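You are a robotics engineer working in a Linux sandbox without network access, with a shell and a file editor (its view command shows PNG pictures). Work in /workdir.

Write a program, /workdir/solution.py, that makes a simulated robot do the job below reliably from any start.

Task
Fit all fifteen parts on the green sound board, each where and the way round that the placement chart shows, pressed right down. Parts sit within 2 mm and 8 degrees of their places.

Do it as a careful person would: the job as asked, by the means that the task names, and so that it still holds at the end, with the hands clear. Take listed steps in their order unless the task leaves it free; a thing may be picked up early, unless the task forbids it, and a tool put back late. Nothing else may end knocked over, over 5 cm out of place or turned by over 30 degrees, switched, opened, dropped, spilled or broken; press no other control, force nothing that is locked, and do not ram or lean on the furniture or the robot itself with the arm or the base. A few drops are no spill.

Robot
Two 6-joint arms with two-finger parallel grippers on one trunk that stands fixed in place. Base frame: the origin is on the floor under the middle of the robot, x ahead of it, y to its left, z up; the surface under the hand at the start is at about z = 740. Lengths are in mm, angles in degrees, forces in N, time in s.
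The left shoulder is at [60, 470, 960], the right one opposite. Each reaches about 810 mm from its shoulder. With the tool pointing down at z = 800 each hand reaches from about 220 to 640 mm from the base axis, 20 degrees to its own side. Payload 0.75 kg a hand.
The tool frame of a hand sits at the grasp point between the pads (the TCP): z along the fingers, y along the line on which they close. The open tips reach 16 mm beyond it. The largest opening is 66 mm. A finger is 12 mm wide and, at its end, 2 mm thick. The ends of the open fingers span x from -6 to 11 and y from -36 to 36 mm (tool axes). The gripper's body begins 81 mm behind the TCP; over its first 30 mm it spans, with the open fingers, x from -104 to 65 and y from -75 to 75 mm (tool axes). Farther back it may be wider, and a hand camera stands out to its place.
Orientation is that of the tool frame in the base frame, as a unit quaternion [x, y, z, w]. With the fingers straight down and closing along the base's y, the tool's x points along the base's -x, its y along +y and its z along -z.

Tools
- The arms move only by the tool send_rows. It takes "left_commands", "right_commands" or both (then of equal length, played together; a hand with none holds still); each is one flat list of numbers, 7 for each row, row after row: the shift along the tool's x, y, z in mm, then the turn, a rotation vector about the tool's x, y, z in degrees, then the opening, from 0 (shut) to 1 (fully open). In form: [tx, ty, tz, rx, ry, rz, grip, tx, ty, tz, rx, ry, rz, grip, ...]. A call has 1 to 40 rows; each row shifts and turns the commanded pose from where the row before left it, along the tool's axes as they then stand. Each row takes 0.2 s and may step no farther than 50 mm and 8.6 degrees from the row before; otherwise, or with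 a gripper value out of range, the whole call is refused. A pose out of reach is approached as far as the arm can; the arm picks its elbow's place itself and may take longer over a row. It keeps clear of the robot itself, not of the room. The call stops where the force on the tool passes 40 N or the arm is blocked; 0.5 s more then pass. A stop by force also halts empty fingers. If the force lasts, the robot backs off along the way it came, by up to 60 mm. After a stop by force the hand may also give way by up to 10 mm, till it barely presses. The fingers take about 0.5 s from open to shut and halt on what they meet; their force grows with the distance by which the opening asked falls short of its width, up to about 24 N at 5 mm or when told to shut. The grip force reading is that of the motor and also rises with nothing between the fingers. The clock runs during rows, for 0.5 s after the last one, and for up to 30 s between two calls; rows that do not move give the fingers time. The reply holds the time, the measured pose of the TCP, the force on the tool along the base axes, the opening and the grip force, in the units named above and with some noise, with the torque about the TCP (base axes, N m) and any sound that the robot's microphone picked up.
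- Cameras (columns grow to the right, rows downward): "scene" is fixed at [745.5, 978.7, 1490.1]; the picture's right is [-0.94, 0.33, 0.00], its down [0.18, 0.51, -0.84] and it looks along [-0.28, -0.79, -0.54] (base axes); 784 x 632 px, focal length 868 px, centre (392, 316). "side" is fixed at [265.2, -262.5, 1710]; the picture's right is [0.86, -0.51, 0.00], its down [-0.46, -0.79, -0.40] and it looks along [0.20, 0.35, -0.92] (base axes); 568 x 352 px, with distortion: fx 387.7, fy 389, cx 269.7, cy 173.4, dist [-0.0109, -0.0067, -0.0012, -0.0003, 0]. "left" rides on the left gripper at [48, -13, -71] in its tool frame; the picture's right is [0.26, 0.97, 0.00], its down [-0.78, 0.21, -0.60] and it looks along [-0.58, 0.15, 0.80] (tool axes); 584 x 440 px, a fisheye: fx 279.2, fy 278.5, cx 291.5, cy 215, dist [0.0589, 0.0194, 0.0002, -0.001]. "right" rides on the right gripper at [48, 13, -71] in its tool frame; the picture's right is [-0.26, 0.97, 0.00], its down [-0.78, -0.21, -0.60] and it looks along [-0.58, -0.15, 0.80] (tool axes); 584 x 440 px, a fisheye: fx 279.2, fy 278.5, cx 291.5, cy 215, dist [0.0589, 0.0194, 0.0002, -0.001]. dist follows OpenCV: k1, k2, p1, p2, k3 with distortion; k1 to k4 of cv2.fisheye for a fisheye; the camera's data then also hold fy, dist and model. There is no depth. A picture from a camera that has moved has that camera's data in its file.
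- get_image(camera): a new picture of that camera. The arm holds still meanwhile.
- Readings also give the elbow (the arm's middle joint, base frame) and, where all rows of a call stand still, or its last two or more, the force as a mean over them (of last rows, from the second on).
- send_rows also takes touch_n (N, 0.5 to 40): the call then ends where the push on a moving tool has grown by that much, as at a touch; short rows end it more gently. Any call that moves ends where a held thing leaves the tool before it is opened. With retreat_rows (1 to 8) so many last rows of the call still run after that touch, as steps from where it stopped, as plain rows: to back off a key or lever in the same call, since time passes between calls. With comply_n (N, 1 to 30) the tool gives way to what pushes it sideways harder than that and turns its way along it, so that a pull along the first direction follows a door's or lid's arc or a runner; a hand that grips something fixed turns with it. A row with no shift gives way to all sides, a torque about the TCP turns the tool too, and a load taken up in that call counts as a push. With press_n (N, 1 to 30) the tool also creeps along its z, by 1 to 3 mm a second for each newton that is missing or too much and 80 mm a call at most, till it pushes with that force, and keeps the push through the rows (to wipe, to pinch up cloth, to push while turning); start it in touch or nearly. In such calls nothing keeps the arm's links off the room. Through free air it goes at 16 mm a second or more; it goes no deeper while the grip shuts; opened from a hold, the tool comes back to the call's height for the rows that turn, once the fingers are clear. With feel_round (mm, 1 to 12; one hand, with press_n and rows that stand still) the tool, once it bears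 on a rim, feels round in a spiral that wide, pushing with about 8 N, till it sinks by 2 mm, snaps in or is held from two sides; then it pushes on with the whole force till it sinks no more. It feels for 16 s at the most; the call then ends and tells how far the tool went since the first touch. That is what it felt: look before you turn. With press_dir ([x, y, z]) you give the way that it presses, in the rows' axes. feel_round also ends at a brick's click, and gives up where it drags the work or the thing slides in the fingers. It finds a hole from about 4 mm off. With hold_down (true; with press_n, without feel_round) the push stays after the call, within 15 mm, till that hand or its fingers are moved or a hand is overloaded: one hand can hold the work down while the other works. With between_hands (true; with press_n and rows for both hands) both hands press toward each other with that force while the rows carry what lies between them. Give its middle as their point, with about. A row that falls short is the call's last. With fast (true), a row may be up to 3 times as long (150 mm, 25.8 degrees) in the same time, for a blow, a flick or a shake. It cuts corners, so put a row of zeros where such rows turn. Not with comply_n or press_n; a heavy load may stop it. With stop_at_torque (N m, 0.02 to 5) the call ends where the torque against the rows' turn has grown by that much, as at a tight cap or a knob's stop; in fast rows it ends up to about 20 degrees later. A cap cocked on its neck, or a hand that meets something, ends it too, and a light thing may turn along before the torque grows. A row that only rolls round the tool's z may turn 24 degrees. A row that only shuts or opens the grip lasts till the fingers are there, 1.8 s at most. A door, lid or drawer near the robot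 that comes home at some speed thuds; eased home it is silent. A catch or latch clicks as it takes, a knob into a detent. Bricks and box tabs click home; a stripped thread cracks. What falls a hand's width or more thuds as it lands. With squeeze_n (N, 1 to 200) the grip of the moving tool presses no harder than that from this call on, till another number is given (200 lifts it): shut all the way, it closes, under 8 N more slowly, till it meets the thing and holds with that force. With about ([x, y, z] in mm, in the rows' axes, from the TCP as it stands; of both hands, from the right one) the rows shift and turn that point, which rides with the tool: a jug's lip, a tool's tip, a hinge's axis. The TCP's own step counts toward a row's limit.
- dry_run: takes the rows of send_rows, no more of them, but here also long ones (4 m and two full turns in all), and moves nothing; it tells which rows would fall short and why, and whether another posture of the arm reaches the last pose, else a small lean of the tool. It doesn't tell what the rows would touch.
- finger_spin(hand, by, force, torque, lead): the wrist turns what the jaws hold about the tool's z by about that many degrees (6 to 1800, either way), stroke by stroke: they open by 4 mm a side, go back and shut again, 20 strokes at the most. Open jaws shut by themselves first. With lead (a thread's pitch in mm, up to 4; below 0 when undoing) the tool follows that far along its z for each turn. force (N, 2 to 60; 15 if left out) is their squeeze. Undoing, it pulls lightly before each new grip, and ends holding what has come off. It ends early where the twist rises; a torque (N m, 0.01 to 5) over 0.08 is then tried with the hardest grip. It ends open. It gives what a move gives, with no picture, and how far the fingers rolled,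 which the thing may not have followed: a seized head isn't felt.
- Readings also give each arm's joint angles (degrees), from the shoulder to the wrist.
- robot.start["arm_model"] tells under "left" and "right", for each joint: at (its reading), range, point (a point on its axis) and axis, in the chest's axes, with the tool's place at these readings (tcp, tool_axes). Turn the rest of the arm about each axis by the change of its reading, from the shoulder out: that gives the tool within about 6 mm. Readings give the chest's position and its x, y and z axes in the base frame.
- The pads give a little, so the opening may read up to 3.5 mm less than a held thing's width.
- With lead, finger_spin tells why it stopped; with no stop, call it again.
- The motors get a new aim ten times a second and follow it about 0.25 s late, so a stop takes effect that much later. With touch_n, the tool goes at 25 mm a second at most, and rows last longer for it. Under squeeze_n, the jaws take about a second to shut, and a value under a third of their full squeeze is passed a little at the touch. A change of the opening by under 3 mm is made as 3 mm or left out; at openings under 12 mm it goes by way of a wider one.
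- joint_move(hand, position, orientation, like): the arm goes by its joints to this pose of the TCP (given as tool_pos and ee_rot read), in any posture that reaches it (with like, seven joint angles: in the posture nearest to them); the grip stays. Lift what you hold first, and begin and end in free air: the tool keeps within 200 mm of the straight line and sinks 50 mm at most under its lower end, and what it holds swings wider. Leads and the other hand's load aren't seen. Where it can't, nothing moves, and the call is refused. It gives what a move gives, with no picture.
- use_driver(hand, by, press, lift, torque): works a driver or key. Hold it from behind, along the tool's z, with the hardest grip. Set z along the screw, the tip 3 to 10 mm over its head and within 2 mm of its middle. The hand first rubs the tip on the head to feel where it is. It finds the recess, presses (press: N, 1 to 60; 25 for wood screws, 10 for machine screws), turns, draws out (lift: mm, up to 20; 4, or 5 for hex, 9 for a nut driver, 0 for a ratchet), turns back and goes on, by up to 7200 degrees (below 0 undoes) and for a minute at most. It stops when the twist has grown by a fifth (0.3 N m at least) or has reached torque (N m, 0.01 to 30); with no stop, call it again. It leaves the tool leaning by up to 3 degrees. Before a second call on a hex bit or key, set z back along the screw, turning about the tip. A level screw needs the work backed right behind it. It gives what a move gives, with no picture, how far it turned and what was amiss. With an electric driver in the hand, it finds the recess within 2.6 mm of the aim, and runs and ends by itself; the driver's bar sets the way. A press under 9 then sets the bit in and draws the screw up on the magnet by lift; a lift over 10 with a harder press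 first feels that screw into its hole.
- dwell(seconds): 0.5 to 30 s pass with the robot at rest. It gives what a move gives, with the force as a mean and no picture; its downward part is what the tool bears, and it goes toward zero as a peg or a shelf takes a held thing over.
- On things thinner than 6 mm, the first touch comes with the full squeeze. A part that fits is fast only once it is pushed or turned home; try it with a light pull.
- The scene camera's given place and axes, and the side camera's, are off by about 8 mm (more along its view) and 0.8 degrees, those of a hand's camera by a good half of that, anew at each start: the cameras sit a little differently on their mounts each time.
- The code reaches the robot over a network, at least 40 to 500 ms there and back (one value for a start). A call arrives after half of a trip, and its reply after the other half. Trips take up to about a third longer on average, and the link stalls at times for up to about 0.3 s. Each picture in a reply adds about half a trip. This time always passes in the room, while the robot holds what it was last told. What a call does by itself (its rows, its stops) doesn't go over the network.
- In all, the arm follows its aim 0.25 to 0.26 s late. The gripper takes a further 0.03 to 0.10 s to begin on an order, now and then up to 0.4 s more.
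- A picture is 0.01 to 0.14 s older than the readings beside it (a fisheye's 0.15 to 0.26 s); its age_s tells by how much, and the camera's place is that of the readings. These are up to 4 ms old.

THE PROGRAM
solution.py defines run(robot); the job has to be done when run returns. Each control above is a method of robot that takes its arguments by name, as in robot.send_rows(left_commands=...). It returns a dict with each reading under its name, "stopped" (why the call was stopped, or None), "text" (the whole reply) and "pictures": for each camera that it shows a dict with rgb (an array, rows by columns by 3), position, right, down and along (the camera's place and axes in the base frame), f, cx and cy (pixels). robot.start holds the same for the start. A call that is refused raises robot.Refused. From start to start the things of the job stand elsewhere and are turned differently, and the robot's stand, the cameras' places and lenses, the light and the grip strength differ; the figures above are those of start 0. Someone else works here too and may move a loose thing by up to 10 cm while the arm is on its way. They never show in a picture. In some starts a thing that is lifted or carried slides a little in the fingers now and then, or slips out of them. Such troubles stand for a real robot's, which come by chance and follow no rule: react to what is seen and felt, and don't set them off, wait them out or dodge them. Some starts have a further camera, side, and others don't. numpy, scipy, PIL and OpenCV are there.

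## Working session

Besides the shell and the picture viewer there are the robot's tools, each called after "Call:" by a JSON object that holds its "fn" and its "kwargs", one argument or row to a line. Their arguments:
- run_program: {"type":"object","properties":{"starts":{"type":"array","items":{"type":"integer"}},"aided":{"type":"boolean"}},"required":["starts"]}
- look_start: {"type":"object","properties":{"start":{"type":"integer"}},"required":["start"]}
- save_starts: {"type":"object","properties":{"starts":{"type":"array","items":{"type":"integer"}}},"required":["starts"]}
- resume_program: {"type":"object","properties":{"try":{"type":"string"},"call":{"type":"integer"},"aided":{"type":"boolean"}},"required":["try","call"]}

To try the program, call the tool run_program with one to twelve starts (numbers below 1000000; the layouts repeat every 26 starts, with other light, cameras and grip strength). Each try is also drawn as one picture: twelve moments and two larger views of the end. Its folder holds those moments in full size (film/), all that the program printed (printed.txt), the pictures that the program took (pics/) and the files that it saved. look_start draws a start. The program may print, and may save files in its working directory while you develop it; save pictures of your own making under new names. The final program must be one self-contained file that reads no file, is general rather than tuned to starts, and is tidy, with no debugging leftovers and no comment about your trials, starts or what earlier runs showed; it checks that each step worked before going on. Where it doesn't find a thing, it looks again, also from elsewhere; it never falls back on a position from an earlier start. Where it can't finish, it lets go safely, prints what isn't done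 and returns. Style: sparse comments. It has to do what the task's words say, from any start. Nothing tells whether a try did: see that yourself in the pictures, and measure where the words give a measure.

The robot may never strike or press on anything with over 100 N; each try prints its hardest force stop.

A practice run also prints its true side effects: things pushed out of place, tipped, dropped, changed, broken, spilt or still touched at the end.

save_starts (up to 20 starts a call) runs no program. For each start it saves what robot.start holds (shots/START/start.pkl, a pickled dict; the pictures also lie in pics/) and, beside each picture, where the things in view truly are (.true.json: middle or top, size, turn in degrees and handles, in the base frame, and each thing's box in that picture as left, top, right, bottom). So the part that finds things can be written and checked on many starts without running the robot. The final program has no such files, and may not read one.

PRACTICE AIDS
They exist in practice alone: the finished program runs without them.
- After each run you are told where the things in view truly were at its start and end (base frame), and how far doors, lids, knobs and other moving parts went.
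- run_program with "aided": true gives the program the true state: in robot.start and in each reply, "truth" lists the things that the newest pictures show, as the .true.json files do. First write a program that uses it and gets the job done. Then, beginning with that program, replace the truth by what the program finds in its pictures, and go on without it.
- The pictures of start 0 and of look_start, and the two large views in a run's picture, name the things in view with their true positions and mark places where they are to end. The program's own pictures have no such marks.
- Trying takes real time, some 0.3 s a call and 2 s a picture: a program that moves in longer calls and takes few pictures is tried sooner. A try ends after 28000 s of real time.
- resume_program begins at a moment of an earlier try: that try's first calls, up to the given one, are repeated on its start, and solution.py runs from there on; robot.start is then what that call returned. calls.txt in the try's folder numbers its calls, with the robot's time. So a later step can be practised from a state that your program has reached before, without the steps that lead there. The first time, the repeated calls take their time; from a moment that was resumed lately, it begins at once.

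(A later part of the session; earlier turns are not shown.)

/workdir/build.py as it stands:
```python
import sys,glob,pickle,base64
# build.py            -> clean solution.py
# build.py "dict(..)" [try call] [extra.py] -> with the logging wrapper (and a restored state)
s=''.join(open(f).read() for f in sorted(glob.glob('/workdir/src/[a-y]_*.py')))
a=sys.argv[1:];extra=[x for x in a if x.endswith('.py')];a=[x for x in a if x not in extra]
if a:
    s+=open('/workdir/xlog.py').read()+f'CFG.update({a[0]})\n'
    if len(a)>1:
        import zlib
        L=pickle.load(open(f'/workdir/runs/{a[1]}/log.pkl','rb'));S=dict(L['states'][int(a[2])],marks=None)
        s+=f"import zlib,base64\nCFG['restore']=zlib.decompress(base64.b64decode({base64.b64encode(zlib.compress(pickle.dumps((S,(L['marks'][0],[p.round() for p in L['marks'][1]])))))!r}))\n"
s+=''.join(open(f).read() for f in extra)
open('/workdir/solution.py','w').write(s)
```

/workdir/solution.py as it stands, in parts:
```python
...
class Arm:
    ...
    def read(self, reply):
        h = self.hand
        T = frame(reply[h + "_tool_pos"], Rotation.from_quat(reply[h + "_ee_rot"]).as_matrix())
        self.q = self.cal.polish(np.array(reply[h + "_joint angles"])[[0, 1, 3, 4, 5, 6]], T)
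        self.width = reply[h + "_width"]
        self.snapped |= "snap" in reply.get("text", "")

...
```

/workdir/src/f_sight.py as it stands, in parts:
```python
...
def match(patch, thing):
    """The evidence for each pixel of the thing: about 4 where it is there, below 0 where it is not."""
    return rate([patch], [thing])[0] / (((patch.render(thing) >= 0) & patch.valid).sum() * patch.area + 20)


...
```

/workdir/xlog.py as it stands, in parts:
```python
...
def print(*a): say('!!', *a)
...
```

```bash
cd /workdir && python build.py "dict(steps=70,setbacks=12,verbose=1,minutes=150)" && python -c "import ast;ast.parse(open('solution.py').read())"
```

```text
(no output)
```

Call:
{"fn": "run_program", "kwargs": {
  "starts": [27,30,33,40,41,47,48,50,26],
  "aided": true
}}

```text
start 27: the program ran to its end; ended at 2868 s after 1213 calls; force stops 0; side effects: none; picture: runs/038_start27/film.png
truly, at the start (base frame, mm): buzzer middle [405.0, 100.0, 749.0], turned -157.0 degrees; power jack middle [371.0, -358.0, 745.0], turned 89.0 degrees; relay middle [351.0, 124.0, 748.0], turned 19.0 degrees; terminal block middle [636.0, -168.0, 746.0], turned -58.0 degrees; terminal block middle [497.0, 183.0, 746.0], turned 41.0 degrees; film capacitor middle [398.0, -294.0, 744.0], turned 22.0 degrees; choke coil middle [322.0, -244.0, 747.0], turned 76.0 degrees; volume control middle [615.0, -26.0, 747.0], turned 21.0 degrees; audio transformer middle [346.0, -175.0, 749.0], turned 59.0 degrees; small capacitor middle [431.0, -131.0, 746.0], turned -122.0 degrees; small capacitor middle [351.0, -300.0, 746.0], turned 139.0 degrees; voice module middle [588.0, -335.0, 762.0], turned -90.0 degrees; large capacitor middle [400.0, -39.0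, 749.0], turned 176.0 degrees; large capacitor middle [419.0, -213.0, 749.0], turned 101.0 degrees; amplifier module middle [336.0, -107.0, 747.0], turned 11.0 degrees; white parts tray middle [522.0, -310.0, 746.0], turned -90.0 degrees
truly, at the end (base frame, mm): buzzer middle [518.0, -154.0, 756.0], turned 90.0 degrees; power jack middle [474.0, -51.0, 757.0], turned -90.0 degrees; relay middle [518.0, -53.0, 758.0], turned 90.0 degrees; terminal block middle [475.0, -123.0, 758.0], turned -90.0 degrees; terminal block middle [475.0, -87.0, 758.0], turned -90.0 degrees; film capacitor middle [480.0, -156.0, 758.0], turned 90.0 degrees; choke coil middle [518.0, -87.0, 759.0], turned -90.0 degrees; volume control middle [480.0, -188.0, 762.0], turned 90.0 degrees; audio transformer middle [562.0, -152.0, 760.0], turned 90.0 degrees; small capacitor middle [518.0, -188.0, 761.0], turned -90.0 degrees; small capacitor middle [518.0, -121.0, 761.0], turned -90.0 degrees; voice module middle [562.0, -188.0, 764.0], turned -90.0 degrees; large capacitor middle [562.0, -117.0, 765.0], turned -90.0 degrees; large capacitor middle [562.0, -83.0, 765.0], turned -90.0 degrees; amplifier module middle [561.0, -49.0, 764.0], turned -90.0 degrees; clear key middle [456.0, 350.0, 755.0], turned -16.0 degrees
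seated 15 steps 33 setbacks 2 63 min

start 30: the program ran to its end; ended at 2951 s after 1325 calls; force stops 0; side effects: none; picture: runs/038_start30/film.png
truly, at the start (base frame, mm): buzzer middle [481.0, 184.0, 749.0], turned -18.0 degrees; power jack middle [438.0, -81.0, 750.0], turned 174.0 degrees; relay middle [378.0, -184.0, 748.0], turned 178.0 degrees; terminal block middle [304.0, -128.0, 746.0], turned 88.0 degrees; terminal block middle [633.0, -29.0, 746.0], turned -168.0 degrees; film capacitor middle [524.0, -240.0, 744.0], turned 142.0 degrees; choke coil middle [347.0, -246.0, 747.0], turned -163.0 degrees; volume control middle [378.0, -87.0, 747.0], turned -23.0 degrees; audio transformer middle [597.0, -421.0, 749.0], turned -3.0 degrees; small capacitor middle [429.0, -19.0, 746.0], turned 21.0 degrees; small capacitor middle [618.0, -215.0, 746.0], turned 57.0 degrees; voice module middle [588.0, -335.0, 762.0], turned -90.0 degrees; large capacitor middle [407.0, 162.0, 749.0], turned -40.0 degrees; large capacitor middle [371.0, -133.0, 749.0], turned -21.0 degrees; amplifier module middle [320.0, -356.0, 747.0], turned -3.0 degrees; pink parts tray middle [522.0, 70.0, 746.0], turned -90.0 degrees
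truly, at the end (base frame, mm): buzzer middle [518.0, -155.0, 756.0], turned 90.0 degrees; power jack middle [475.0, -51.0, 757.0], turned -90.0 degrees; relay middle [518.0, -54.0, 758.0], turned 90.0 degrees; terminal block middle [475.0, -87.0, 758.0], turned -90.0 degrees; terminal block middle [633.0, -29.0, 746.0], turned -168.0 degrees; film capacitor middle [480.0, -155.0, 759.0], turned 90.0 degrees; choke coil middle [518.0, -87.0, 759.0], turned -90.0 degrees; volume control middle [480.0, -188.0, 762.0], turned 90.0 degrees; audio transformer middle [562.0, -152.0, 760.0], turned 90.0 degrees; small capacitor middle [518.0, -121.0, 761.0], turned -90.0 degrees; small capacitor middle [518.0, -188.0, 761.0], turned -90.0 degrees; voice module middle [562.0, -188.0, 764.0], turned -90.0 degrees; large capacitor middle [562.0, -118.0, 765.0], turned -90.0 degrees; large capacitor middle [562.0, -83.0, 765.0], turned -90.0 degrees; amplifier module middle [562.0, -50.0, 765.0], turned -90.0 degrees; clear key middle [456.0, 350.0, 755.0], turned -16.0 degrees
seated 14 steps 32 setbacks 13 67 min

start 33: the program ran to its end; ended at 3069 s after 1400 calls; force stops 0; side effects: none; picture: runs/038_start33/film.png
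truly, at the start (base frame, mm): buzzer middle [404.0, -99.0, 749.0], turned -90.0 degrees; power jack middle [654.0, -258.0, 745.0], turned 71.0 degrees; relay middle [622.0, 178.0, 748.0], turned -47.0 degrees; terminal block middle [300.0, 8.0, 746.0], turned -110.0 degrees; terminal block middle [537.0, -4.0, 749.0], turned -161.0 degrees; film capacitor middle [649.0, -66.0, 744.0], turned -6.0 degrees; choke coil middle [353.0, -91.0, 747.0], turned -162.0 degrees; volume control middle [404.0, -57.0, 747.0], turned 141.0 degrees; audio transformer middle [348.0, -1.0, 749.0], turned -98.0 degrees; small capacitor middle [380.0, 143.0, 746.0], turned -125.0 degrees; small capacitor middle [390.0, -163.0, 746.0], turned 24.0 degrees; voice module middle [627.0, -320.0, 762.0], turned -85.0 degrees; large capacitor middle [396.0, -259.0, 749.0], turned 164.0 degrees; large capacitor middle [408.0, -402.0, 749.0], turned 68.0 degrees; amplifier module middle [564.0, -405.0, 747.0], turned -56.0 degrees; pink parts tray middle [522.0, 70.0, 746.0], turned -90.0 degrees
truly, at the end (base frame, mm): buzzer middle [518.0, -154.0, 757.0], turned -90.0 degrees; power jack middle [475.0, -51.0, 757.0], turned -90.0 degrees; relay middle [518.0, -54.0, 758.0], turned 90.0 degrees; terminal block middle [475.0, -87.0, 758.0], turned -90.0 degrees; terminal block middle [475.0, -122.0, 758.0], turned -90.0 degrees; film capacitor middle [669.0, -38.0, 744.0], turned -1.0 degrees; choke coil middle [518.0, -87.0, 759.0], turned -90.0 degrees; volume control middle [480.0, -188.0, 761.0], turned 90.0 degrees; audio transformer middle [562.0, -153.0, 761.0], turned 90.0 degrees; small capacitor middle [518.0, -187.0, 761.0], turned -90.0 degrees; small capacitor middle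 [518.0, -120.0, 761.0], turned -90.0 degrees; voice module middle [562.0, -188.0, 764.0], turned -90.0 degrees; large capacitor middle [562.0, -83.0, 765.0], turned -90.0 degrees; large capacitor middle [562.0, -117.0, 765.0], turned -90.0 degrees; amplifier module middle [562.0, -50.0, 764.0], turned -90.0 degrees; clear key middle [456.0, 350.0, 755.0], turned -16.0 degrees
seated 14 steps 32 setbacks 4 70 min

start 40: the program ran to its end; ended at 4428 s after 2004 calls; force stops 2, the hardest at 40 N; side effects: none; picture: runs/038_start40/film.png
truly, at the start (base frame, mm): buzzer middle [361.0, 92.0, 749.0], turned -138.0 degrees; power jack middle [483.0, -147.0, 745.0], turned 44.0 degrees; relay middle [599.0, 99.0, 748.0], turned 137.0 degrees; terminal block middle [314.0, 62.0, 746.0], turned -75.0 degrees; terminal block middle [364.0, 51.0, 746.0], turned 144.0 degrees; film capacitor middle [425.0, -145.0, 744.0], turned 76.0 degrees; choke coil middle [372.0, -141.0, 747.0], turned -122.0 degrees; volume control middle [451.0, -21.0, 747.0], turned 80.0 degrees; audio transformer middle [424.0, -273.0, 749.0], turned 93.0 degrees; small capacitor middle [426.0, 122.0, 746.0], turned -10.0 degrees; small capacitor middle [564.0, -144.0, 747.0], turned -125.0 degrees; voice module middle [638.0, -235.0, 762.0], turned -90.0 degrees; large capacitor middle [357.0, 153.0, 749.0], turned 39.0 degrees; large capacitor middle [672.0, -203.0, 749.0], turned 1.0 degrees; amplifier module middle [545.0, -318.0, 747.0], turned 123.0 degrees; white parts tray middle [572.0, -210.0, 746.0], turned -90.0 degrees
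truly, at the end (base frame, mm): buzzer middle [568.0, -54.0, 758.0], turned -90.0 degrees; power jack middle [524.0, 49.0, 757.0], turned -90.0 degrees; relay middle [568.0, 48.0, 758.0], turned 90.0 degrees; terminal block middle [525.0, 15.0, 758.0], turned -90.0 degrees; terminal block middle [525.0, -22.0, 762.0], turned -90.0 degrees; film capacitor middle [530.0, -56.0, 758.0], turned 90.0 degrees; choke coil middle [568.0, 14.0, 759.0], turned 90.0 degrees; volume control middle [530.0, -88.0, 762.0], turned 90.0 degrees; audio transformer middle [424.0, -273.0, 749.0], turned 93.0 degrees; small capacitor middle [568.0, -88.0, 761.0], turned -90.0 degrees; small capacitor middle [568.0, -21.0, 762.0], turned -90.0 degrees; voice module middle [612.0, -89.0, 764.0], turned -90.0 degrees; large capacitor middle [612.0, 18.0, 765.0], turned -90.0 degrees; large capacitor middle [612.0, -17.0, 765.0], turned -90.0 degrees; amplifier module middle [612.0, 51.0, 764.0], turned -90.0 degrees; clear key middle [506.0, 450.0, 755.0], turned -16.0 degrees
seated 12 steps 47 setbacks 3 103 min

start 41: the program ran to its end; ended at 3386 s after 1455 calls; force stops 1, the hardest at 40 N; side effects: none; picture: runs/038_start41/film.png
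truly, at the start (base frame, mm): buzzer middle [655.0, 263.0, 749.0], turned 166.0 degrees; power jack middle [535.0, -343.0, 745.0], turned 82.0 degrees; relay middle [293.0, 121.0, 748.0], turned -15.0 degrees; terminal block middle [522.0, 277.0, 746.0], turned -12.0 degrees; terminal block middle [448.0, 92.0, 750.0], turned -179.0 degrees; film capacitor middle [426.0, -30.0, 744.0], turned -60.0 degrees; choke coil middle [636.0, -86.0, 747.0], turned -111.0 degrees; volume control middle [367.0, -7.0, 747.0], turned -89.0 degrees; audio transformer middle [652.0, 99.0, 749.0], turned -110.0 degrees; small capacitor middle [372.0, 77.0, 746.0], turned 32.0 degrees; small capacitor middle [339.0, -116.0, 746.0], turned -157.0 degrees; voice module middle [593.0, -229.0, 762.0], turned -93.0 degrees; large capacitor middle [347.0, -170.0, 749.0], turned 64.0 degrees; large capacitor middle [607.0, -143.0, 749.0], turned 77.0 degrees; amplifier module middle [401.0, -122.0, 747.0], turned -19.0 degrees; minus key middle [456.0, 400.0, 755.0], turned -109.0 degrees
truly, at the end (base frame, mm): buzzer middle [518.0, -54.0, 757.0], turned 90.0 degrees; power jack middle [474.0, 49.0, 757.0], turned -90.0 degrees; relay middle [518.0, 47.0, 758.0], turned 90.0 degrees; terminal block middle [475.0, 15.0, 758.0], turned -90.0 degrees; terminal block middle [475.0, -23.0, 758.0], turned -90.0 degrees; film capacitor middle [480.0, -55.0, 759.0], turned 90.0 degrees; choke coil middle [518.0, 14.0, 759.0], turned 90.0 degrees; volume control middle [480.0, -89.0, 761.0], turned 90.0 degrees; audio transformer middle [562.0, -53.0, 761.0], turned 90.0 degrees; small capacitor middle [518.0, -88.0, 761.0], turned -90.0 degrees; small capacitor middle [518.0, -19.0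, 761.0], turned -90.0 degrees; voice module middle [562.0, -88.0, 764.0], turned -90.0 degrees; large capacitor middle [562.0, 18.0, 766.0], turned -90.0 degrees; large capacitor middle [562.0, -17.0, 766.0], turned -90.0 degrees; amplifier module middle [562.0, 51.0, 764.0], turned -90.0 degrees; clear key middle [456.0, 450.0, 755.0], turned -16.0 degrees
seated 15 steps 32 setbacks 2 75 min

start 47: the program ran to its end; ended at 2912 s after 1358 calls; force stops 0; side effects: none; picture: runs/038_start47/film.png
truly, at the start (base frame, mm): buzzer middle [616.0, 255.0, 749.0], turned 3.0 degrees; power jack middle [386.0, -111.0, 745.0], turned 131.0 degrees; relay middle [568.0, 296.0, 748.0], turned 128.0 degrees; terminal block middle [393.0, 155.0, 746.0], turned 56.0 degrees; terminal block middle [387.0, -173.0, 746.0], turned -102.0 degrees; film capacitor middle [427.0, -56.0, 744.0], turned 154.0 degrees; choke coil middle [588.0, -301.0, 747.0], turned -73.0 degrees; volume control middle [385.0, 82.0, 747.0], turned -134.0 degrees; audio transformer middle [274.0, -69.0, 749.0], turned -160.0 degrees; small capacitor middle [364.0, 21.0, 746.0], turned 29.0 degrees; small capacitor middle [357.0, -21.0, 746.0], turned 34.0 degrees; voice module middle [588.0, -235.0, 762.0], turned -90.0 degrees; large capacitor middle [310.0, 140.0, 749.0], turned -167.0 degrees; large capacitor middle [358.0, -298.0, 749.0], turned 75.0 degrees; amplifier module middle [566.0, -350.0, 747.0], turned -167.0 degrees; white parts tray middle [522.0, -210.0, 746.0], turned -90.0 degrees
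truly, at the end (base frame, mm): buzzer middle [518.0, -55.0, 756.0], turned -90.0 degrees; power jack middle [474.0, 49.0, 757.0], turned -90.0 degrees; relay middle [518.0, 48.0, 758.0], turned 90.0 degrees; terminal block middle [475.0, -22.0, 758.0], turned -90.0 degrees; terminal block middle [475.0, 15.0, 758.0], turned -90.0 degrees; film capacitor middle [480.0, -56.0, 758.0], turned 90.0 degrees; choke coil middle [518.0, 12.0, 759.0], turned -90.0 degrees; volume control middle [480.0, -89.0, 761.0], turned 90.0 degrees; audio transformer middle [562.0, -53.0, 760.0], turned 90.0 degrees; small capacitor middle [518.0, -88.0, 761.0], turned -90.0 degrees; small capacitor middle [518.0, -21.0, 761.0], turned -90.0 degrees; voice module middle [562.0, -88.0, 764.0], turned -90.0 degrees; large capacitor middle [562.0, 18.0, 765.0], turned -90.0 degrees; large capacitor middle [562.0, -17.0, 765.0], turned -90.0 degrees; amplifier module middle [562.0, 52.0, 764.0], turned -90.0 degrees; clear key middle [456.0, 450.0, 755.0], turned -16.0 degrees
seated 15 steps 34 setbacks 1 66 min

start 48: the program ran to its end; ended at 3702 s after 1509 calls; force stops 1, the hardest at 40 N; side effects: none; picture: runs/038_start48/film.png
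truly, at the start (base frame, mm): buzzer middle [585.0, -89.0, 749.0], turned 162.0 degrees; power jack middle [666.0, -527.0, 745.0], turned 144.0 degrees; relay middle [320.0, -315.0, 748.0], turned 46.0 degrees; terminal block middle [481.0, 102.0, 746.0], turned 157.0 degrees; terminal block middle [381.0, -224.0, 746.0], turned 175.0 degrees; film capacitor middle [539.0, -514.0, 744.0], turned 80.0 degrees; choke coil middle [613.0, -209.0, 747.0], turned -170.0 degrees; volume control middle [362.0, 30.0, 747.0], turned 105.0 degrees; audio transformer middle [616.0, -541.0, 749.0], turned 139.0 degrees; small capacitor middle [571.0, 98.0, 746.0], turned -162.0 degrees; small capacitor middle [296.0, -391.0, 746.0], turned -179.0 degrees; voice module middle [588.0, -435.0, 762.0], turned -90.0 degrees; large capacitor middle [476.0, -336.0, 749.0], turned -174.0 degrees; large capacitor middle [402.0, -172.0, 749.0], turned 158.0 degrees; amplifier module middle [347.0, -523.0, 747.0], turned 83.0 degrees; minus key middle [456.0, 200.0, 755.0], turned -109.0 degrees
truly, at the end (base frame, mm): buzzer middle [518.0, -254.0, 757.0], turned 90.0 degrees; power jack middle [475.0, -151.0, 757.0], turned 90.0 degrees; relay middle [518.0, -154.0, 758.0], turned 90.0 degrees; terminal block middle [475.0, -222.0, 759.0], turned -90.0 degrees; terminal block middle [475.0, -186.0, 759.0], turned -90.0 degrees; film capacitor middle [480.0, -256.0, 758.0], turned 90.0 degrees; choke coil middle [518.0, -187.0, 759.0], turned -90.0 degrees; volume control middle [480.0, -288.0, 761.0], turned 90.0 degrees; audio transformer middle [562.0, -252.0, 760.0], turned 90.0 degrees; small capacitor middle [518.0, -287.0, 761.0], turned -90.0 degrees; small capacitor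 middle [518.0, -220.0, 761.0], turned -90.0 degrees; voice module middle [562.0, -289.0, 764.0], turned -90.0 degrees; large capacitor middle [562.0, -217.0, 765.0], turned -90.0 degrees; large capacitor middle [562.0, -183.0, 765.0], turned -90.0 degrees; amplifier module middle [562.0, -149.0, 764.0], turned -90.0 degrees; talking calculator middle [522.0, 400.0, 763.0], turned -90.0 degrees
seated 15 steps 37 setbacks 2 83 min

start 50: the program ran to its end; ended at 3457 s after 1500 calls; force stops 0; side effects: none; picture: runs/038_start50/film.png
truly, at the start (base frame, mm): buzzer middle [533.0, 0.0, 749.0], turned -122.0 degrees; power jack middle [302.0, -268.0, 745.0], turned -42.0 degrees; relay middle [611.0, 164.0, 748.0], turned -50.0 degrees; terminal block middle [537.0, 181.0, 746.0], turned -11.0 degrees; terminal block middle [368.0, 21.0, 746.0], turned 170.0 degrees; film capacitor middle [343.0, -116.0, 744.0], turned 142.0 degrees; choke coil middle [371.0, -161.0, 747.0], turned -84.0 degrees; volume control middle [378.0, 93.0, 747.0], turned -146.0 degrees; audio transformer middle [425.0, -16.0, 749.0], turned -106.0 degrees; small capacitor middle [488.0, 155.0, 746.0], turned -13.0 degrees; small capacitor middle [640.0, -119.0, 746.0], turned -73.0 degrees; voice module middle [603.0, -356.0, 762.0], turned -84.0 degrees; large capacitor middle [331.0, 143.0, 749.0], turned -123.0 degrees; large capacitor middle [621.0, -199.0, 749.0], turned 62.0 degrees; amplifier module middle [358.0, -62.0, 747.0], turned 23.0 degrees; minus key middle [456.0, 300.0, 755.0], turned -109.0 degrees
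truly, at the end (base frame, mm): buzzer middle [518.0, -153.0, 760.0], turned -90.0 degrees; power jack middle [474.0, -51.0, 757.0], turned -90.0 degrees; relay middle [518.0, -53.0, 758.0], turned 90.0 degrees; terminal block middle [475.0, -122.0, 758.0], turned -90.0 degrees; terminal block middle [475.0, -86.0, 758.0], turned -90.0 degrees; film capacitor middle [480.0, -155.0, 759.0], turned 90.0 degrees; choke coil middle [518.0, -87.0, 759.0], turned -90.0 degrees; volume control middle [496.0, -184.0, 761.0], turned 91.0 degrees; audio transformer middle [562.0, -153.0, 761.0], turned 90.0 degrees; small capacitor middle [518.0, -120.0, 761.0], turned -90.0 degrees; small capacitor middle [518.0, -187.0, 761.0], turned -90.0 degrees; voice module middle [562.0, -188.0, 764.0], turned -90.0 degrees; large capacitor middle [562.0, -83.0, 765.0], turned -90.0 degrees; large capacitor middle [562.0, -117.0, 765.0], turned -90.0 degrees; amplifier module middle [562.0, -49.0, 764.0], turned -90.0 degrees; clear key middle [456.0, 350.0, 755.0], turned -16.0 degrees
seated 13 steps 33 setbacks 5 80 min

start 26: the program ran to its end; ended at 5762 s after 2861 calls; force stops 0; side effects: none; picture: runs/038_start26/film.png
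truly, at the start (base frame, mm): buzzer middle [490.0, 264.0, 749.0], turned -2.0 degrees; power jack middle [636.0, -32.0, 745.0], turned 77.0 degrees; relay middle [332.0, -81.0, 748.0], turned 80.0 degrees; terminal block middle [557.0, 265.0, 746.0], turned 180.0 degrees; terminal block middle [473.0, 27.0, 758.0], turned -168.0 degrees; film capacitor middle [650.0, -228.0, 744.0], turned 150.0 degrees; choke coil middle [400.0, -265.0, 747.0], turned 159.0 degrees; volume control middle [622.0, 41.0, 747.0], turned -57.0 degrees; audio transformer middle [397.0, -166.0, 749.0], turned 146.0 degrees; small capacitor middle [606.0, 288.0, 746.0], turned 165.0 degrees; small capacitor middle [588.0, -306.0, 746.0], turned 51.0 degrees; voice module middle [588.0, -235.0, 762.0], turned -90.0 degrees; large capacitor middle [377.0, 263.0, 749.0], turned 170.0 degrees; large capacitor middle [410.0, -49.0, 749.0], turned -45.0 degrees; amplifier module middle [340.0, -32.0, 747.0], turned -64.0 degrees; minus key middle [456.0, 400.0, 755.0], turned -109.0 degrees
truly, at the end (base frame, mm): buzzer middle [518.0, -54.0, 757.0], turned -90.0 degrees; power jack middle [636.0, -32.0, 745.0], turned 77.0 degrees; relay middle [518.0, 48.0, 758.0], turned 90.0 degrees; terminal block middle [368.0, 6.0, 746.0], turned 1.0 degrees; terminal block middle [473.0, 34.0, 758.0], turned -169.0 degrees; film capacitor middle [650.0, -228.0, 744.0], turned 150.0 degrees; choke coil middle [518.0, 14.0, 759.0], turned 90.0 degrees; volume control middle [480.0, -89.0, 761.0], turned 90.0 degrees; audio transformer middle [562.0, -53.0, 761.0], turned 90.0 degrees; small capacitor middle [518.0, -20.0, 761.0], turned -90.0 degrees; small capacitor middle [518.0, -88.0, 761.0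], turned -90.0 degrees; voice module middle [562.0, -88.0, 764.0], turned -90.0 degrees; large capacitor middle [562.0, 18.0, 765.0], turned -90.0 degrees; large capacitor middle [562.0, -17.0, 765.0], turned -90.0 degrees; amplifier module middle [562.0, 51.0, 764.0], turned -90.0 degrees; pink parts tray middle [522.0, 170.0, 746.0], turned -90.0 degrees
seated 11 steps 40 setbacks 3 150 min
```

```bash
cd /workdir; cat > t_log.py <<'EOF'
import sys,re
# t_log.py RUN [from [to]] : compact log
run=sys.argv[1];a=int(sys.argv[2]) if len(sys.argv)>2 else 0;b=int(sys.argv[3]) if len(sys.argv)>3 else 10**9
for l in open(f'/workdir/runs/{run}/log.txt'):
    m=re.match(r'\[(\d+) \d+m\] (.*)',l)
    if not m: print(l.rstrip()[:200]);continue
    n,t=int(m[1]),m[2]
    if not a<=n<=b: continue
    if len(sys.argv)<4 and re.match(r' (atlas|picked|confirm True|show|lower)',t): continue
    if len(sys.argv)<4 and t.startswith(' push SNAP'): t=' SNAP '+str(len(t.split())-10)
    t=re.sub(r'\s+',' ',t).replace('[ ','[').replace('. ',' ').replace('.]',']')
    print(n,t[:230])
EOF
python t_log.py 038_start30
```

```text
20 cal right 8 8 [532.7 -129.1] [0.45, 0.27, 0.34, 0.08, 0.15, 0.08]
45 cal left 7 7 [532.7 -129.1] [0.29, 0.16, 0.22, 0.06, 0.06, 0.03]
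157 survey {} 3 [[256.0, 168.0]]
157 J2 via right cost 4.6 lean 45 open 23 at [-218 -9 -8] tilt 90 roll 180 yaw -3
165 short ["right hand out of reach, approached as far as the arm can: row 1 (row 1: the arm would meet the robot's body; short by 3.0 mm and 0.0 degrees)"]
166 !! the fingers did not get down round the terminal
189 inspect [68 -216 4] ('voice module', 'tilt 0 roll 160 yaw 0') (15894, 15123, 'voice module', 3) [-2.1, 2.8, 2.8]
195 inspect [-90 38 -8] ('jack', 'tilt 119 roll 88 yaw 175') (12273, 790, 'jack', 3) [5.1, 0.2, 2.6]
195 survey {} 3 [[-76.0, -142.0]]
195 J2 via right cost 5.8 lean 45 open 23 at [-218 -9 -8] tilt 90 roll 180 yaw -2
203 short ["right hand out of reach, approached as far as the arm can: row 1 (row 1: the arm would meet the robot's body; short by 6.0 mm and 0.0 degrees)"]
203 !! the fingers did not get down round the terminal
221 survey {'voice module': 1} 3 []
221 J2 via right cost 6.6 lean 0 open 23 at [-218 -9 -8] tilt 90 roll 180 yaw -2
245 J2 via left cost 4.6 lean 45 open 23 at [-178 121 -8] tilt 90 roll 180 yaw -105
275 J2 via left cost 2.4 lean 45 open 19 at [-169 176 -2] tilt 180 roll -90 yaw 75
310 J2 FIT right cost 0.2 lean 52 open 19 at [-169 179 -6] tilt 90 roll 90 yaw -90
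319 inspect [-169 179 -6] ('terminal', 'tilt 90 roll 90 yaw -90') (11370, 1141, 'terminal', 3) [3.2, 1.1, 2.5]
319  confirm False [0 0 0 0 0 0] 0.8
319 J2 FIT right cost 0.2 lean 52 open 19 at [-169 181 -6] tilt 90 roll 90 yaw -90
361  SNAP 4
363 BZ1 via left cost 2.5 lean 38 open 24 at [-43 305 -4] tilt 0 roll 108 yaw 24
391 BZ1 FIT right cost 0.2 lean 52 open 24 at [-166 177 -6] tilt 90 roll -27 yaw -150
436  SNAP 11
438 T1 FIT right cost 0.2 lean 45 open 29 at [77 -301 -6] tilt 90 roll -0 yaw -93
483  SNAP 10
485 L1 FIT right cost 0.4 lean 38 open 22 at [-174 -127 -6] tilt 90 roll -90 yaw 17
535  SNAP 20
537 C1 via right cost 2.7 lean 30 open 25 at [-151 -15 -5] tilt 90 roll 89 yaw 159
561 C1 FIT right cost 0.7 lean 45 open 25 at [-180 121 -5] tilt 90 roll 89 yaw -60
607  SNAP 11
609 U1 via right cost 4.7 lean 23 open 31 at [-201 -238 -7] tilt 105 roll 180 yaw -92
643 U1 via left cost 2.7 lean 52 open 31 at [-169 178 3] tilt 180 roll -90 yaw -90
665 U1 FIT right cost 0.6 lean 45 open 31 at [-169 181 -7] tilt 90 roll -0 yaw -90
711  SNAP 9
713 C2 via left cost 2.1 lean 20 open 25 at [-117 282 -5] tilt 90 roll 91 yaw 140
733 C2 FIT right cost 0.1 lean 52 open 25 at [-169 180 -5] tilt 90 roll 91 yaw -90
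743 inspect [-172 195 -5] ('large cap', 'tilt 90 roll 69 yaw -90') (35458, 7307, 'large cap', 3) [5.5, 2.8, 5.0]
743  confirm False [0 0 0 0 0 0] 1.7
743 C2 FIT right cost 0.2 lean 52 open 27 at [-172 181 -5] tilt 90 roll 69 yaw -90
790  SNAP 11
792 K1 FIT right cost 0.7 lean 45 open 26 at [-144 -65 -6] tilt 90 roll -0 yaw 88
832  SNAP 11
834 C3 FIT right cost 0.1 lean 52 open 20 at [-94 101 -7] tilt 90 roll 91 yaw -159
882  SNAP 12
884 C4 via right cost 3.7 lean 28 open 36 at [96 -94 -7] tilt 90 roll 89 yaw -122
916 C4 FIT right cost 0.1 lean 52 open 20 at [-203 -43 -7] tilt 90 roll 89 yaw -15
924 inspect [-206 -45 -7] ('small cap', 'tilt 90 roll 81 yaw -29') (17997, 3866, 'small cap', 3) [5.1, 2.4, 3.5]
924  confirm False [0 0 0 0 0 0] 2.4
924 C4 FIT right cost 0.1 lean 52 open 21 at [-204 -43 -8] tilt 90 roll 81 yaw -29
974  SNAP 10
976 J1 via right cost 3.0 lean 9 open 23 at [-84 38 -4] tilt 119 roll 88 yaw 175
997 J1 FIT right cost 0.3 lean 52 open 23 at [-200 -40 -9] tilt 90 roll 90 yaw -75
1047  SNAP 12
1049 C5 via right cost 4.0 lean 14 open 34 at [3 -120 -10] tilt 90 roll -180 yaw 51
1072 C5 FIT right cost 0.4 lean 45 open 26 at [-171 120 -10] tilt 90 roll 180 yaw -60
1081 inspect [-175 128 -10] ('film cap', 'tilt 90 roll -0 yaw -58') (20997, 3618, 'film cap', 3) [2.6, 5.0, 4.9]
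1081  confirm False [0 0 0 0 0 0] 3.8
1081 C5 FIT right cost 0.4 lean 45 open 26 at [-174 127 -10] tilt 90 roll -0 yaw -58
1128  SNAP 8
1130 VR1 FIT right cost 0.1 lean 48 open 22 at [-144 31 -7] tilt 93 roll -0 yaw -113
1174  SNAP 6
1200 inspect [70 -216 4] None (8130, 8130, 'voice module', 3) [0.5, 2.5, -1.3]
1206 inspect [20 50 6] None None [0.5, 2.5, -1.3]
1206 survey {'voice module': 1} 3 [[20.0, 50.0], [-118.0, -234.0], [86.0, -224.0]]
1230 inspect [68 -214 4] ('voice module', 'tilt 0 roll 44 yaw 0') (10342, 10342, 'voice module', 3) [0.4, -0.3, 2.8]
1230 survey {} 3 [[-4.0, 66.0], [-10.0, -54.0]]
1230 U2 FIT right cost 0.0 lean 38 open 14 at [67 -217 8] tilt 0 roll 44 yaw 0
1238 inspect [67 -217 8] ('voice module', 'tilt 0 roll 104 yaw 0') (14157, 14157, 'voice module', 3) [-1.3, 3.2, 2.1]
1238  confirm False [0 0 0 0 0 0] -2.6
1238 U2 FIT right cost 0.0 lean 22 open 14 at [68 -218 8] tilt 0 roll 104 yaw 0
1280  SNAP 12
1299 survey {} 3 []
1301 !! the right arm stopped: stopped in row 16 (right hand): the arm was blocked; the commanded pose is now the measured one
1302 !! the right arm stopped: stopped in row 3 (right hand): the arm was blocked; the commanded pose is now the measured one
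1303 !! the right arm stopped: stopped in row 3 (right hand): the arm was blocked; the commanded pose is now the measured one
1306 !! the right arm stopped: stopped in row 3 (right hand): the arm was blocked; the commanded pose is now the measured one
1307 !! the right arm stopped: stopped in row 3 (right hand): the arm was blocked; the commanded pose is now the measured one
1310 !! the right arm stopped: stopped in row 3 (right hand): the arm was blocked; the commanded pose is now the measured one
1313 !! the right arm stopped: stopped in row 3 (right hand): the arm was blocked; the commanded pose is now the measured one
1316 !! the right arm stopped: stopped in row 3 (right hand): the arm was blocked; the commanded pose is now the measured one
1319 !! the right arm stopped: stopped in row 3 (right hand): the arm was blocked; the commanded pose is now the measured one
1322 !! the right arm stopped: stopped in row 3 (right hand): the arm was blocked; the commanded pose is now the measured one
1325 !! the right arm stopped: stopped in row 3 (right hand): the arm was blocked (forearm on something outside); the commanded pose is now the measured one
1325 stopped early
1325 end; seated 14
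```

```bash
cd /workdir && for s in 33 50; do echo == $s; python t_log.py 038_start$s | grep -v "cal \| SNAP\| via \|confirm False" | cut -c1-210; done
```

```text
== 33
156 inspect [134 -140 -8] ('jack', 'tilt 90 roll -90 yaw -86') (23507, 14, 'jack', 5) [4.7, 4.6, 4.4]
156 survey {} 3 []
156 T1 FIT right cost 0.0 lean 52 open 29 at [-173 120 -6] tilt 90 roll -180 yaw 172
227 L1 FIT right cost 0.2 lean 52 open 22 at [-211 46 -6] tilt 90 roll -90 yaw -75
277 C1 FIT right cost 0.1 lean 45 open 25 at [-127 -138 -5] tilt 90 roll 90 yaw -16
379 U1 FIT right cost 0.5 lean 45 open 21 at [-212 45 -2] tilt 90 roll 90 yaw -60
423 C2 FIT right cost 0.0 lean 45 open 25 at [-116 -281 -5] tilt 90 roll 90 yaw -113
465 U2 FIT right cost 0.2 lean 22 open 14 at [104 -200 8] tilt 0 roll -109 yaw 5
473 inspect [104 -200 8] ('voice module', 'tilt 0 roll -82 yaw 5') (16891, 11494, 'voice module', 3) [-0.4, 3.1, 2.7]
473 U2 FIT right cost 0.2 lean 22 open 14 at [104 -199 8] tilt 0 roll -82 yaw 5
541 K1 FIT right cost 0.2 lean 45 open 26 at [-207 41 -6] tilt 90 roll -0 yaw 165
588 C3 FIT right cost 0.2 lean 45 open 20 at [-132 -43 -7] tilt 90 roll 89 yaw -156
655 BZ1 FIT right cost 0.1 lean 22 open 24 at [-118 21 -4] tilt 0 roll 74 yaw -44
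741 C4 FIT right cost 0.1 lean 52 open 20 at [-201 35 -7] tilt 90 roll 90 yaw -75
873 J2 FIT right cost 0.2 lean 52 open 23 at [-179 124 -8] tilt 90 roll -0 yaw -90
882 inspect [-179 124 -8] ('terminal', 'tilt 90 roll -0 yaw -90') (14013, 2395, 'terminal', 3) [3.0, 1.9, 3.4]
882 J2 FIT right cost 0.2 lean 52 open 23 at [-179 125 -8] tilt 90 roll -0 yaw -90
950 J1 FIT left cost 0.5 lean 52 open 23 at [-201 78 -9] tilt 90 roll -90 yaw 75
976 !! the jack cannot be fitted as it is held: laying it aside
976 !! there is no place to rest the jack
976 !! out of the left arm's reach
993 survey {'jack': 1} 3 [[-2.0, 66.0]]
995 heard ['heard: thud']
1061 J3 FIT right cost 0.2 lean 52 open 19 at [-203 85 -6] tilt 90 roll 90 yaw -45
1122 !! the fingers missed the film cap
1146 inspect [280 316 -8] None None [-4.7, 4.3, 3.4]
1154 inspect [142 68 -8] ('film cap', 'tilt 90 roll -0 yaw -80') (13060, 2317, 'film cap', 3) [2.6, 4.7, 4.8]
1161 inspect [-284 -66 -8] None None [2.6, 4.7, 4.8]
1168 inspect [-122 590 -8] ('jack', 'tilt 90 roll 90 yaw 177') (16500, 2577, 'jack', 3) [4.4, 3.3, 2.7]
1168 survey {} 3 [[280.0, 316.0], [260.0, 312.0], [40.0, -34.0], [-284.0, -66.0], [-274.0, -46.0], [-296.0, -4.0], [-284.0, -26.0]]
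1201 J1 FIT right cost 0.3 lean 52 open 23 at [-166 131 -9] tilt 90 roll 90 yaw -165
1257 !! the fingers missed the film cap
1283 inspect [144 80 -8] ('film cap', 'tilt 90 roll 0 yaw -91') (14911, 2314, 'film cap', 3) [2.8, 4.4, 4.6]
1283 survey {} 3 [[48.0, -72.0], [-270.0, -142.0]]
1309 VR1 FIT right cost 0.1 lean 48 open 22 at [-147 61 -7] tilt 93 roll -0 yaw 165
1370 survey {} 3 [[-4.0, 66.0]]
1388 survey {} 3 [[-300.0, 186.0], [-34.0, 338.0], [-60.0, 326.0]]
1400 !! Not fitted: C5 (film cap)
1400 end; seated 14
== 50
94 inspect [-177 8 -8] None None [4.7, 5.5, 4.5]
151 survey {'film cap': 1} 3 [[-177.0, 8.0]]
173 inspect [263 -242 -8] None None [3.1, 3.7, 0.9]
180 survey {} 3 [[263.0, -242.0], [243.0, -242.0], [-303.0, 184.0], [211.0, -242.0], [179.0, -240.0], [275.0, 236.0], [159.0, -240.0], [-305.0, 204.0], [275.0, -172.0], [-305.0, 164.0], [-277.0, 384.0]]
180 BZ1 FIT right cost 1.6 lean 30 open 22 at [11 120 -4] tilt 0 roll 18 yaw 108
188 !! the fingers did not get down round the buzzer
213 inspect [81 -234 4] ('voice module', 'tilt 0 roll -98 yaw 5') (12351, 9028, 'voice module', 3) [-0.4, 3.3, 1.6]
213 survey {} 3 [[-201.0, -312.0]]
213 BZ1 FIT right cost 2.4 lean 30 open 22 at [11 120 -4] tilt 0 roll 18 yaw 100
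271  push no -0.4 -0.4 -0.3 -0.1 0.1 0.2 0.3 1.2 1.5 (2)3.2 3.9 3.9 4.1 5.4 6.5 6.6 6.6 6.6 6.6 6.6 6.6 6.6 (3.2)6.7 6.7 (0.8)6.6 6.6 (4.4)6.7 6.7 (-0.4)6.6 6.6 F 14 xy [0.8 0 ] q2 54
279 inspect [-4 -34 3] None None [3.8]
279 !! the buzzer did not stay in its holes
304 inspect [-223 -76 -8] None None [4.6, 1.7, 1.8]
304 survey {'buzzer': 1} 3 [[-281.0, 12.0], [-223.0, -76.0], [-299.0, 36.0]]
304 J1 FIT right cost 0.7 lean 45 open 23 at [-221 -146 -9] tilt 90 roll 90 yaw 138
323 !! the jack cannot be fitted as it is held: laying it aside
334 J1 FIT right cost 0.3 lean 52 open 23 at [-235 188 -9] tilt 90 roll 90 yaw -75
381 T1 FIT right cost 0.1 lean 45 open 29 at [-96 104 -6] tilt 90 roll -0 yaw 163
425 L1 FIT right cost 0.3 lean 45 open 22 at [-151 -40 -7] tilt 90 roll -91 yaw 95
490 C1 FIT right cost 0.3 lean 45 open 25 at [-235 127 -5] tilt 90 roll 91 yaw -75
608 U1 FIT right cost 0.6 lean 45 open 31 at [-144 58 -7] tilt 90 roll -0 yaw -90
673 C2 FIT right cost 0.2 lean 45 open 26 at [-141 53 -5] tilt 90 roll 79 yaw 165
720 U2 FIT right cost 0.0 lean 22 open 14 at [80 -237 8] tilt 0 roll -98 yaw 5
728 inspect [80 -237 8] ('voice module', 'tilt 0 roll 133 yaw 5') (8009, 8009, 'voice module', 3) [-2.2, 2.8, 3.2]
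728 U2 FIT right cost 0.0 lean 22 open 14 at [80 -237 8] tilt 0 roll 133 yaw 5
800 K1 FIT right cost 0.2 lean 52 open 26 at [-236 127 -6] tilt 90 roll -0 yaw -75
870 C3 FIT right cost 0.1 lean 52 open 20 at [-236 127 -7] tilt 90 roll 90 yaw -60
933 C4 FIT right cost 0.1 lean 52 open 20 at [-151 53 -7] tilt 90 roll 91 yaw 165
1023 J2 FIT right cost 0.2 lean 52 open 23 at [-154 96 -8] tilt 90 roll -0 yaw -90
1033 inspect [-154 96 -8] ('terminal', 'tilt 90 roll 0 yaw -90') (19592, 1893, 'terminal', 3) [3.1, 4.0, 3.9]
1033 J2 FIT right cost 0.2 lean 52 open 23 at [-154 96 -8] tilt 90 roll 0 yaw -90
1145 J3 FIT right cost 0.2 lean 52 open 19 at [-154 87 -6] tilt 90 roll 90 yaw -90
1187 C5 FIT right cost 1.8 lean 38 open 26 at [-233 28 -10] tilt 90 roll 0 yaw 52
1254 VR1 FIT right cost 0.3 lean 41 open 22 at [-151 62 -7] tilt 93 roll -0 yaw 150
1306  push no -1.3 -1.2 -0.8 0.5 2.7 3.7 4.2 4.5 4.9 5.4 5.4 5.4 5.4 5.5 5.6 6.7 6.9 7.4 7.5 8.4 8.7 9.1 F 14 xy [-2.6 0.5] q2 39
1314 inspect [-42 -68 7] None None [4.6]
1314 !! the volume did not stay in its holes
1339 inspect [-305 -106 -8] None None [4.6]
1345 inspect [-305 -234 -8] None None [4.6]
1352 inspect [275 236 -8] None None [4.6]
1359 inspect [-15 174 4] None None [4.6]
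1359 survey {'buzzer': 1, 'volume': 1} 3 [[-305.0, -106.0], [-305.0, -234.0], [275.0, 236.0], [-15.0, 174.0], [15.0, 180.0]]
1388 inspect [163 80 -8] None (-2413, -2413, 'volume', 5) [-1.3, -1.7, -1.8]
1395 inspect [259 178 -8] None None [-1.3, -1.7, -1.8]
1395 survey {'buzzer': 1, 'volume': 1} 3 [[-305.0, 360.0]]
1418 inspect [203 -164 -8] None None [-1.3, -1.7, -1.8]
1424 inspect [141 -358 -8] None None [-1.3, -1.7, -1.8]
1434 inspect [219 -254 -8] ('volume', 'tilt 110 roll -165 yaw 178') (24017, 348, 'volume', 5) [0.2, 1.2, 1.6]
1444 inspect [207 -238 -8] None (-175, -175, 'volume', 5) [-0.5, -0.6, -0.5]
1450 inspect [-5 -36 6] ('buzzer', 'tilt 12 roll 120 yaw -26') (4171, 23, 'buzzer', 3) [0.9, 1.5, 1.4]
1450 survey {} 3 [[-65.0, -176.0], [203.0, -164.0], [141.0, -358.0], [-3.0, 64.0], [251.0, 180.0]]
1450 BZ1 FIT right cost 0.3 lean 13 open 24 at [-4 -33 5] tilt 12 roll 120 yaw -26
1458 inspect [-4 -33 5] None None [-0.4]
1458 !! the buzzer is no longer where it was
1482 !! a place could not be looked at
1488 inspect [275 238 -8] None None [-0.4, 0.2]
1488 survey {'buzzer': 1, 'volume': 1} 3 [[261.0, 188.0], [275.0, 238.0]]
1500 !! Not fitted: BZ1 (buzzer), VR1 (volume)
1500 end; seated 13
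```

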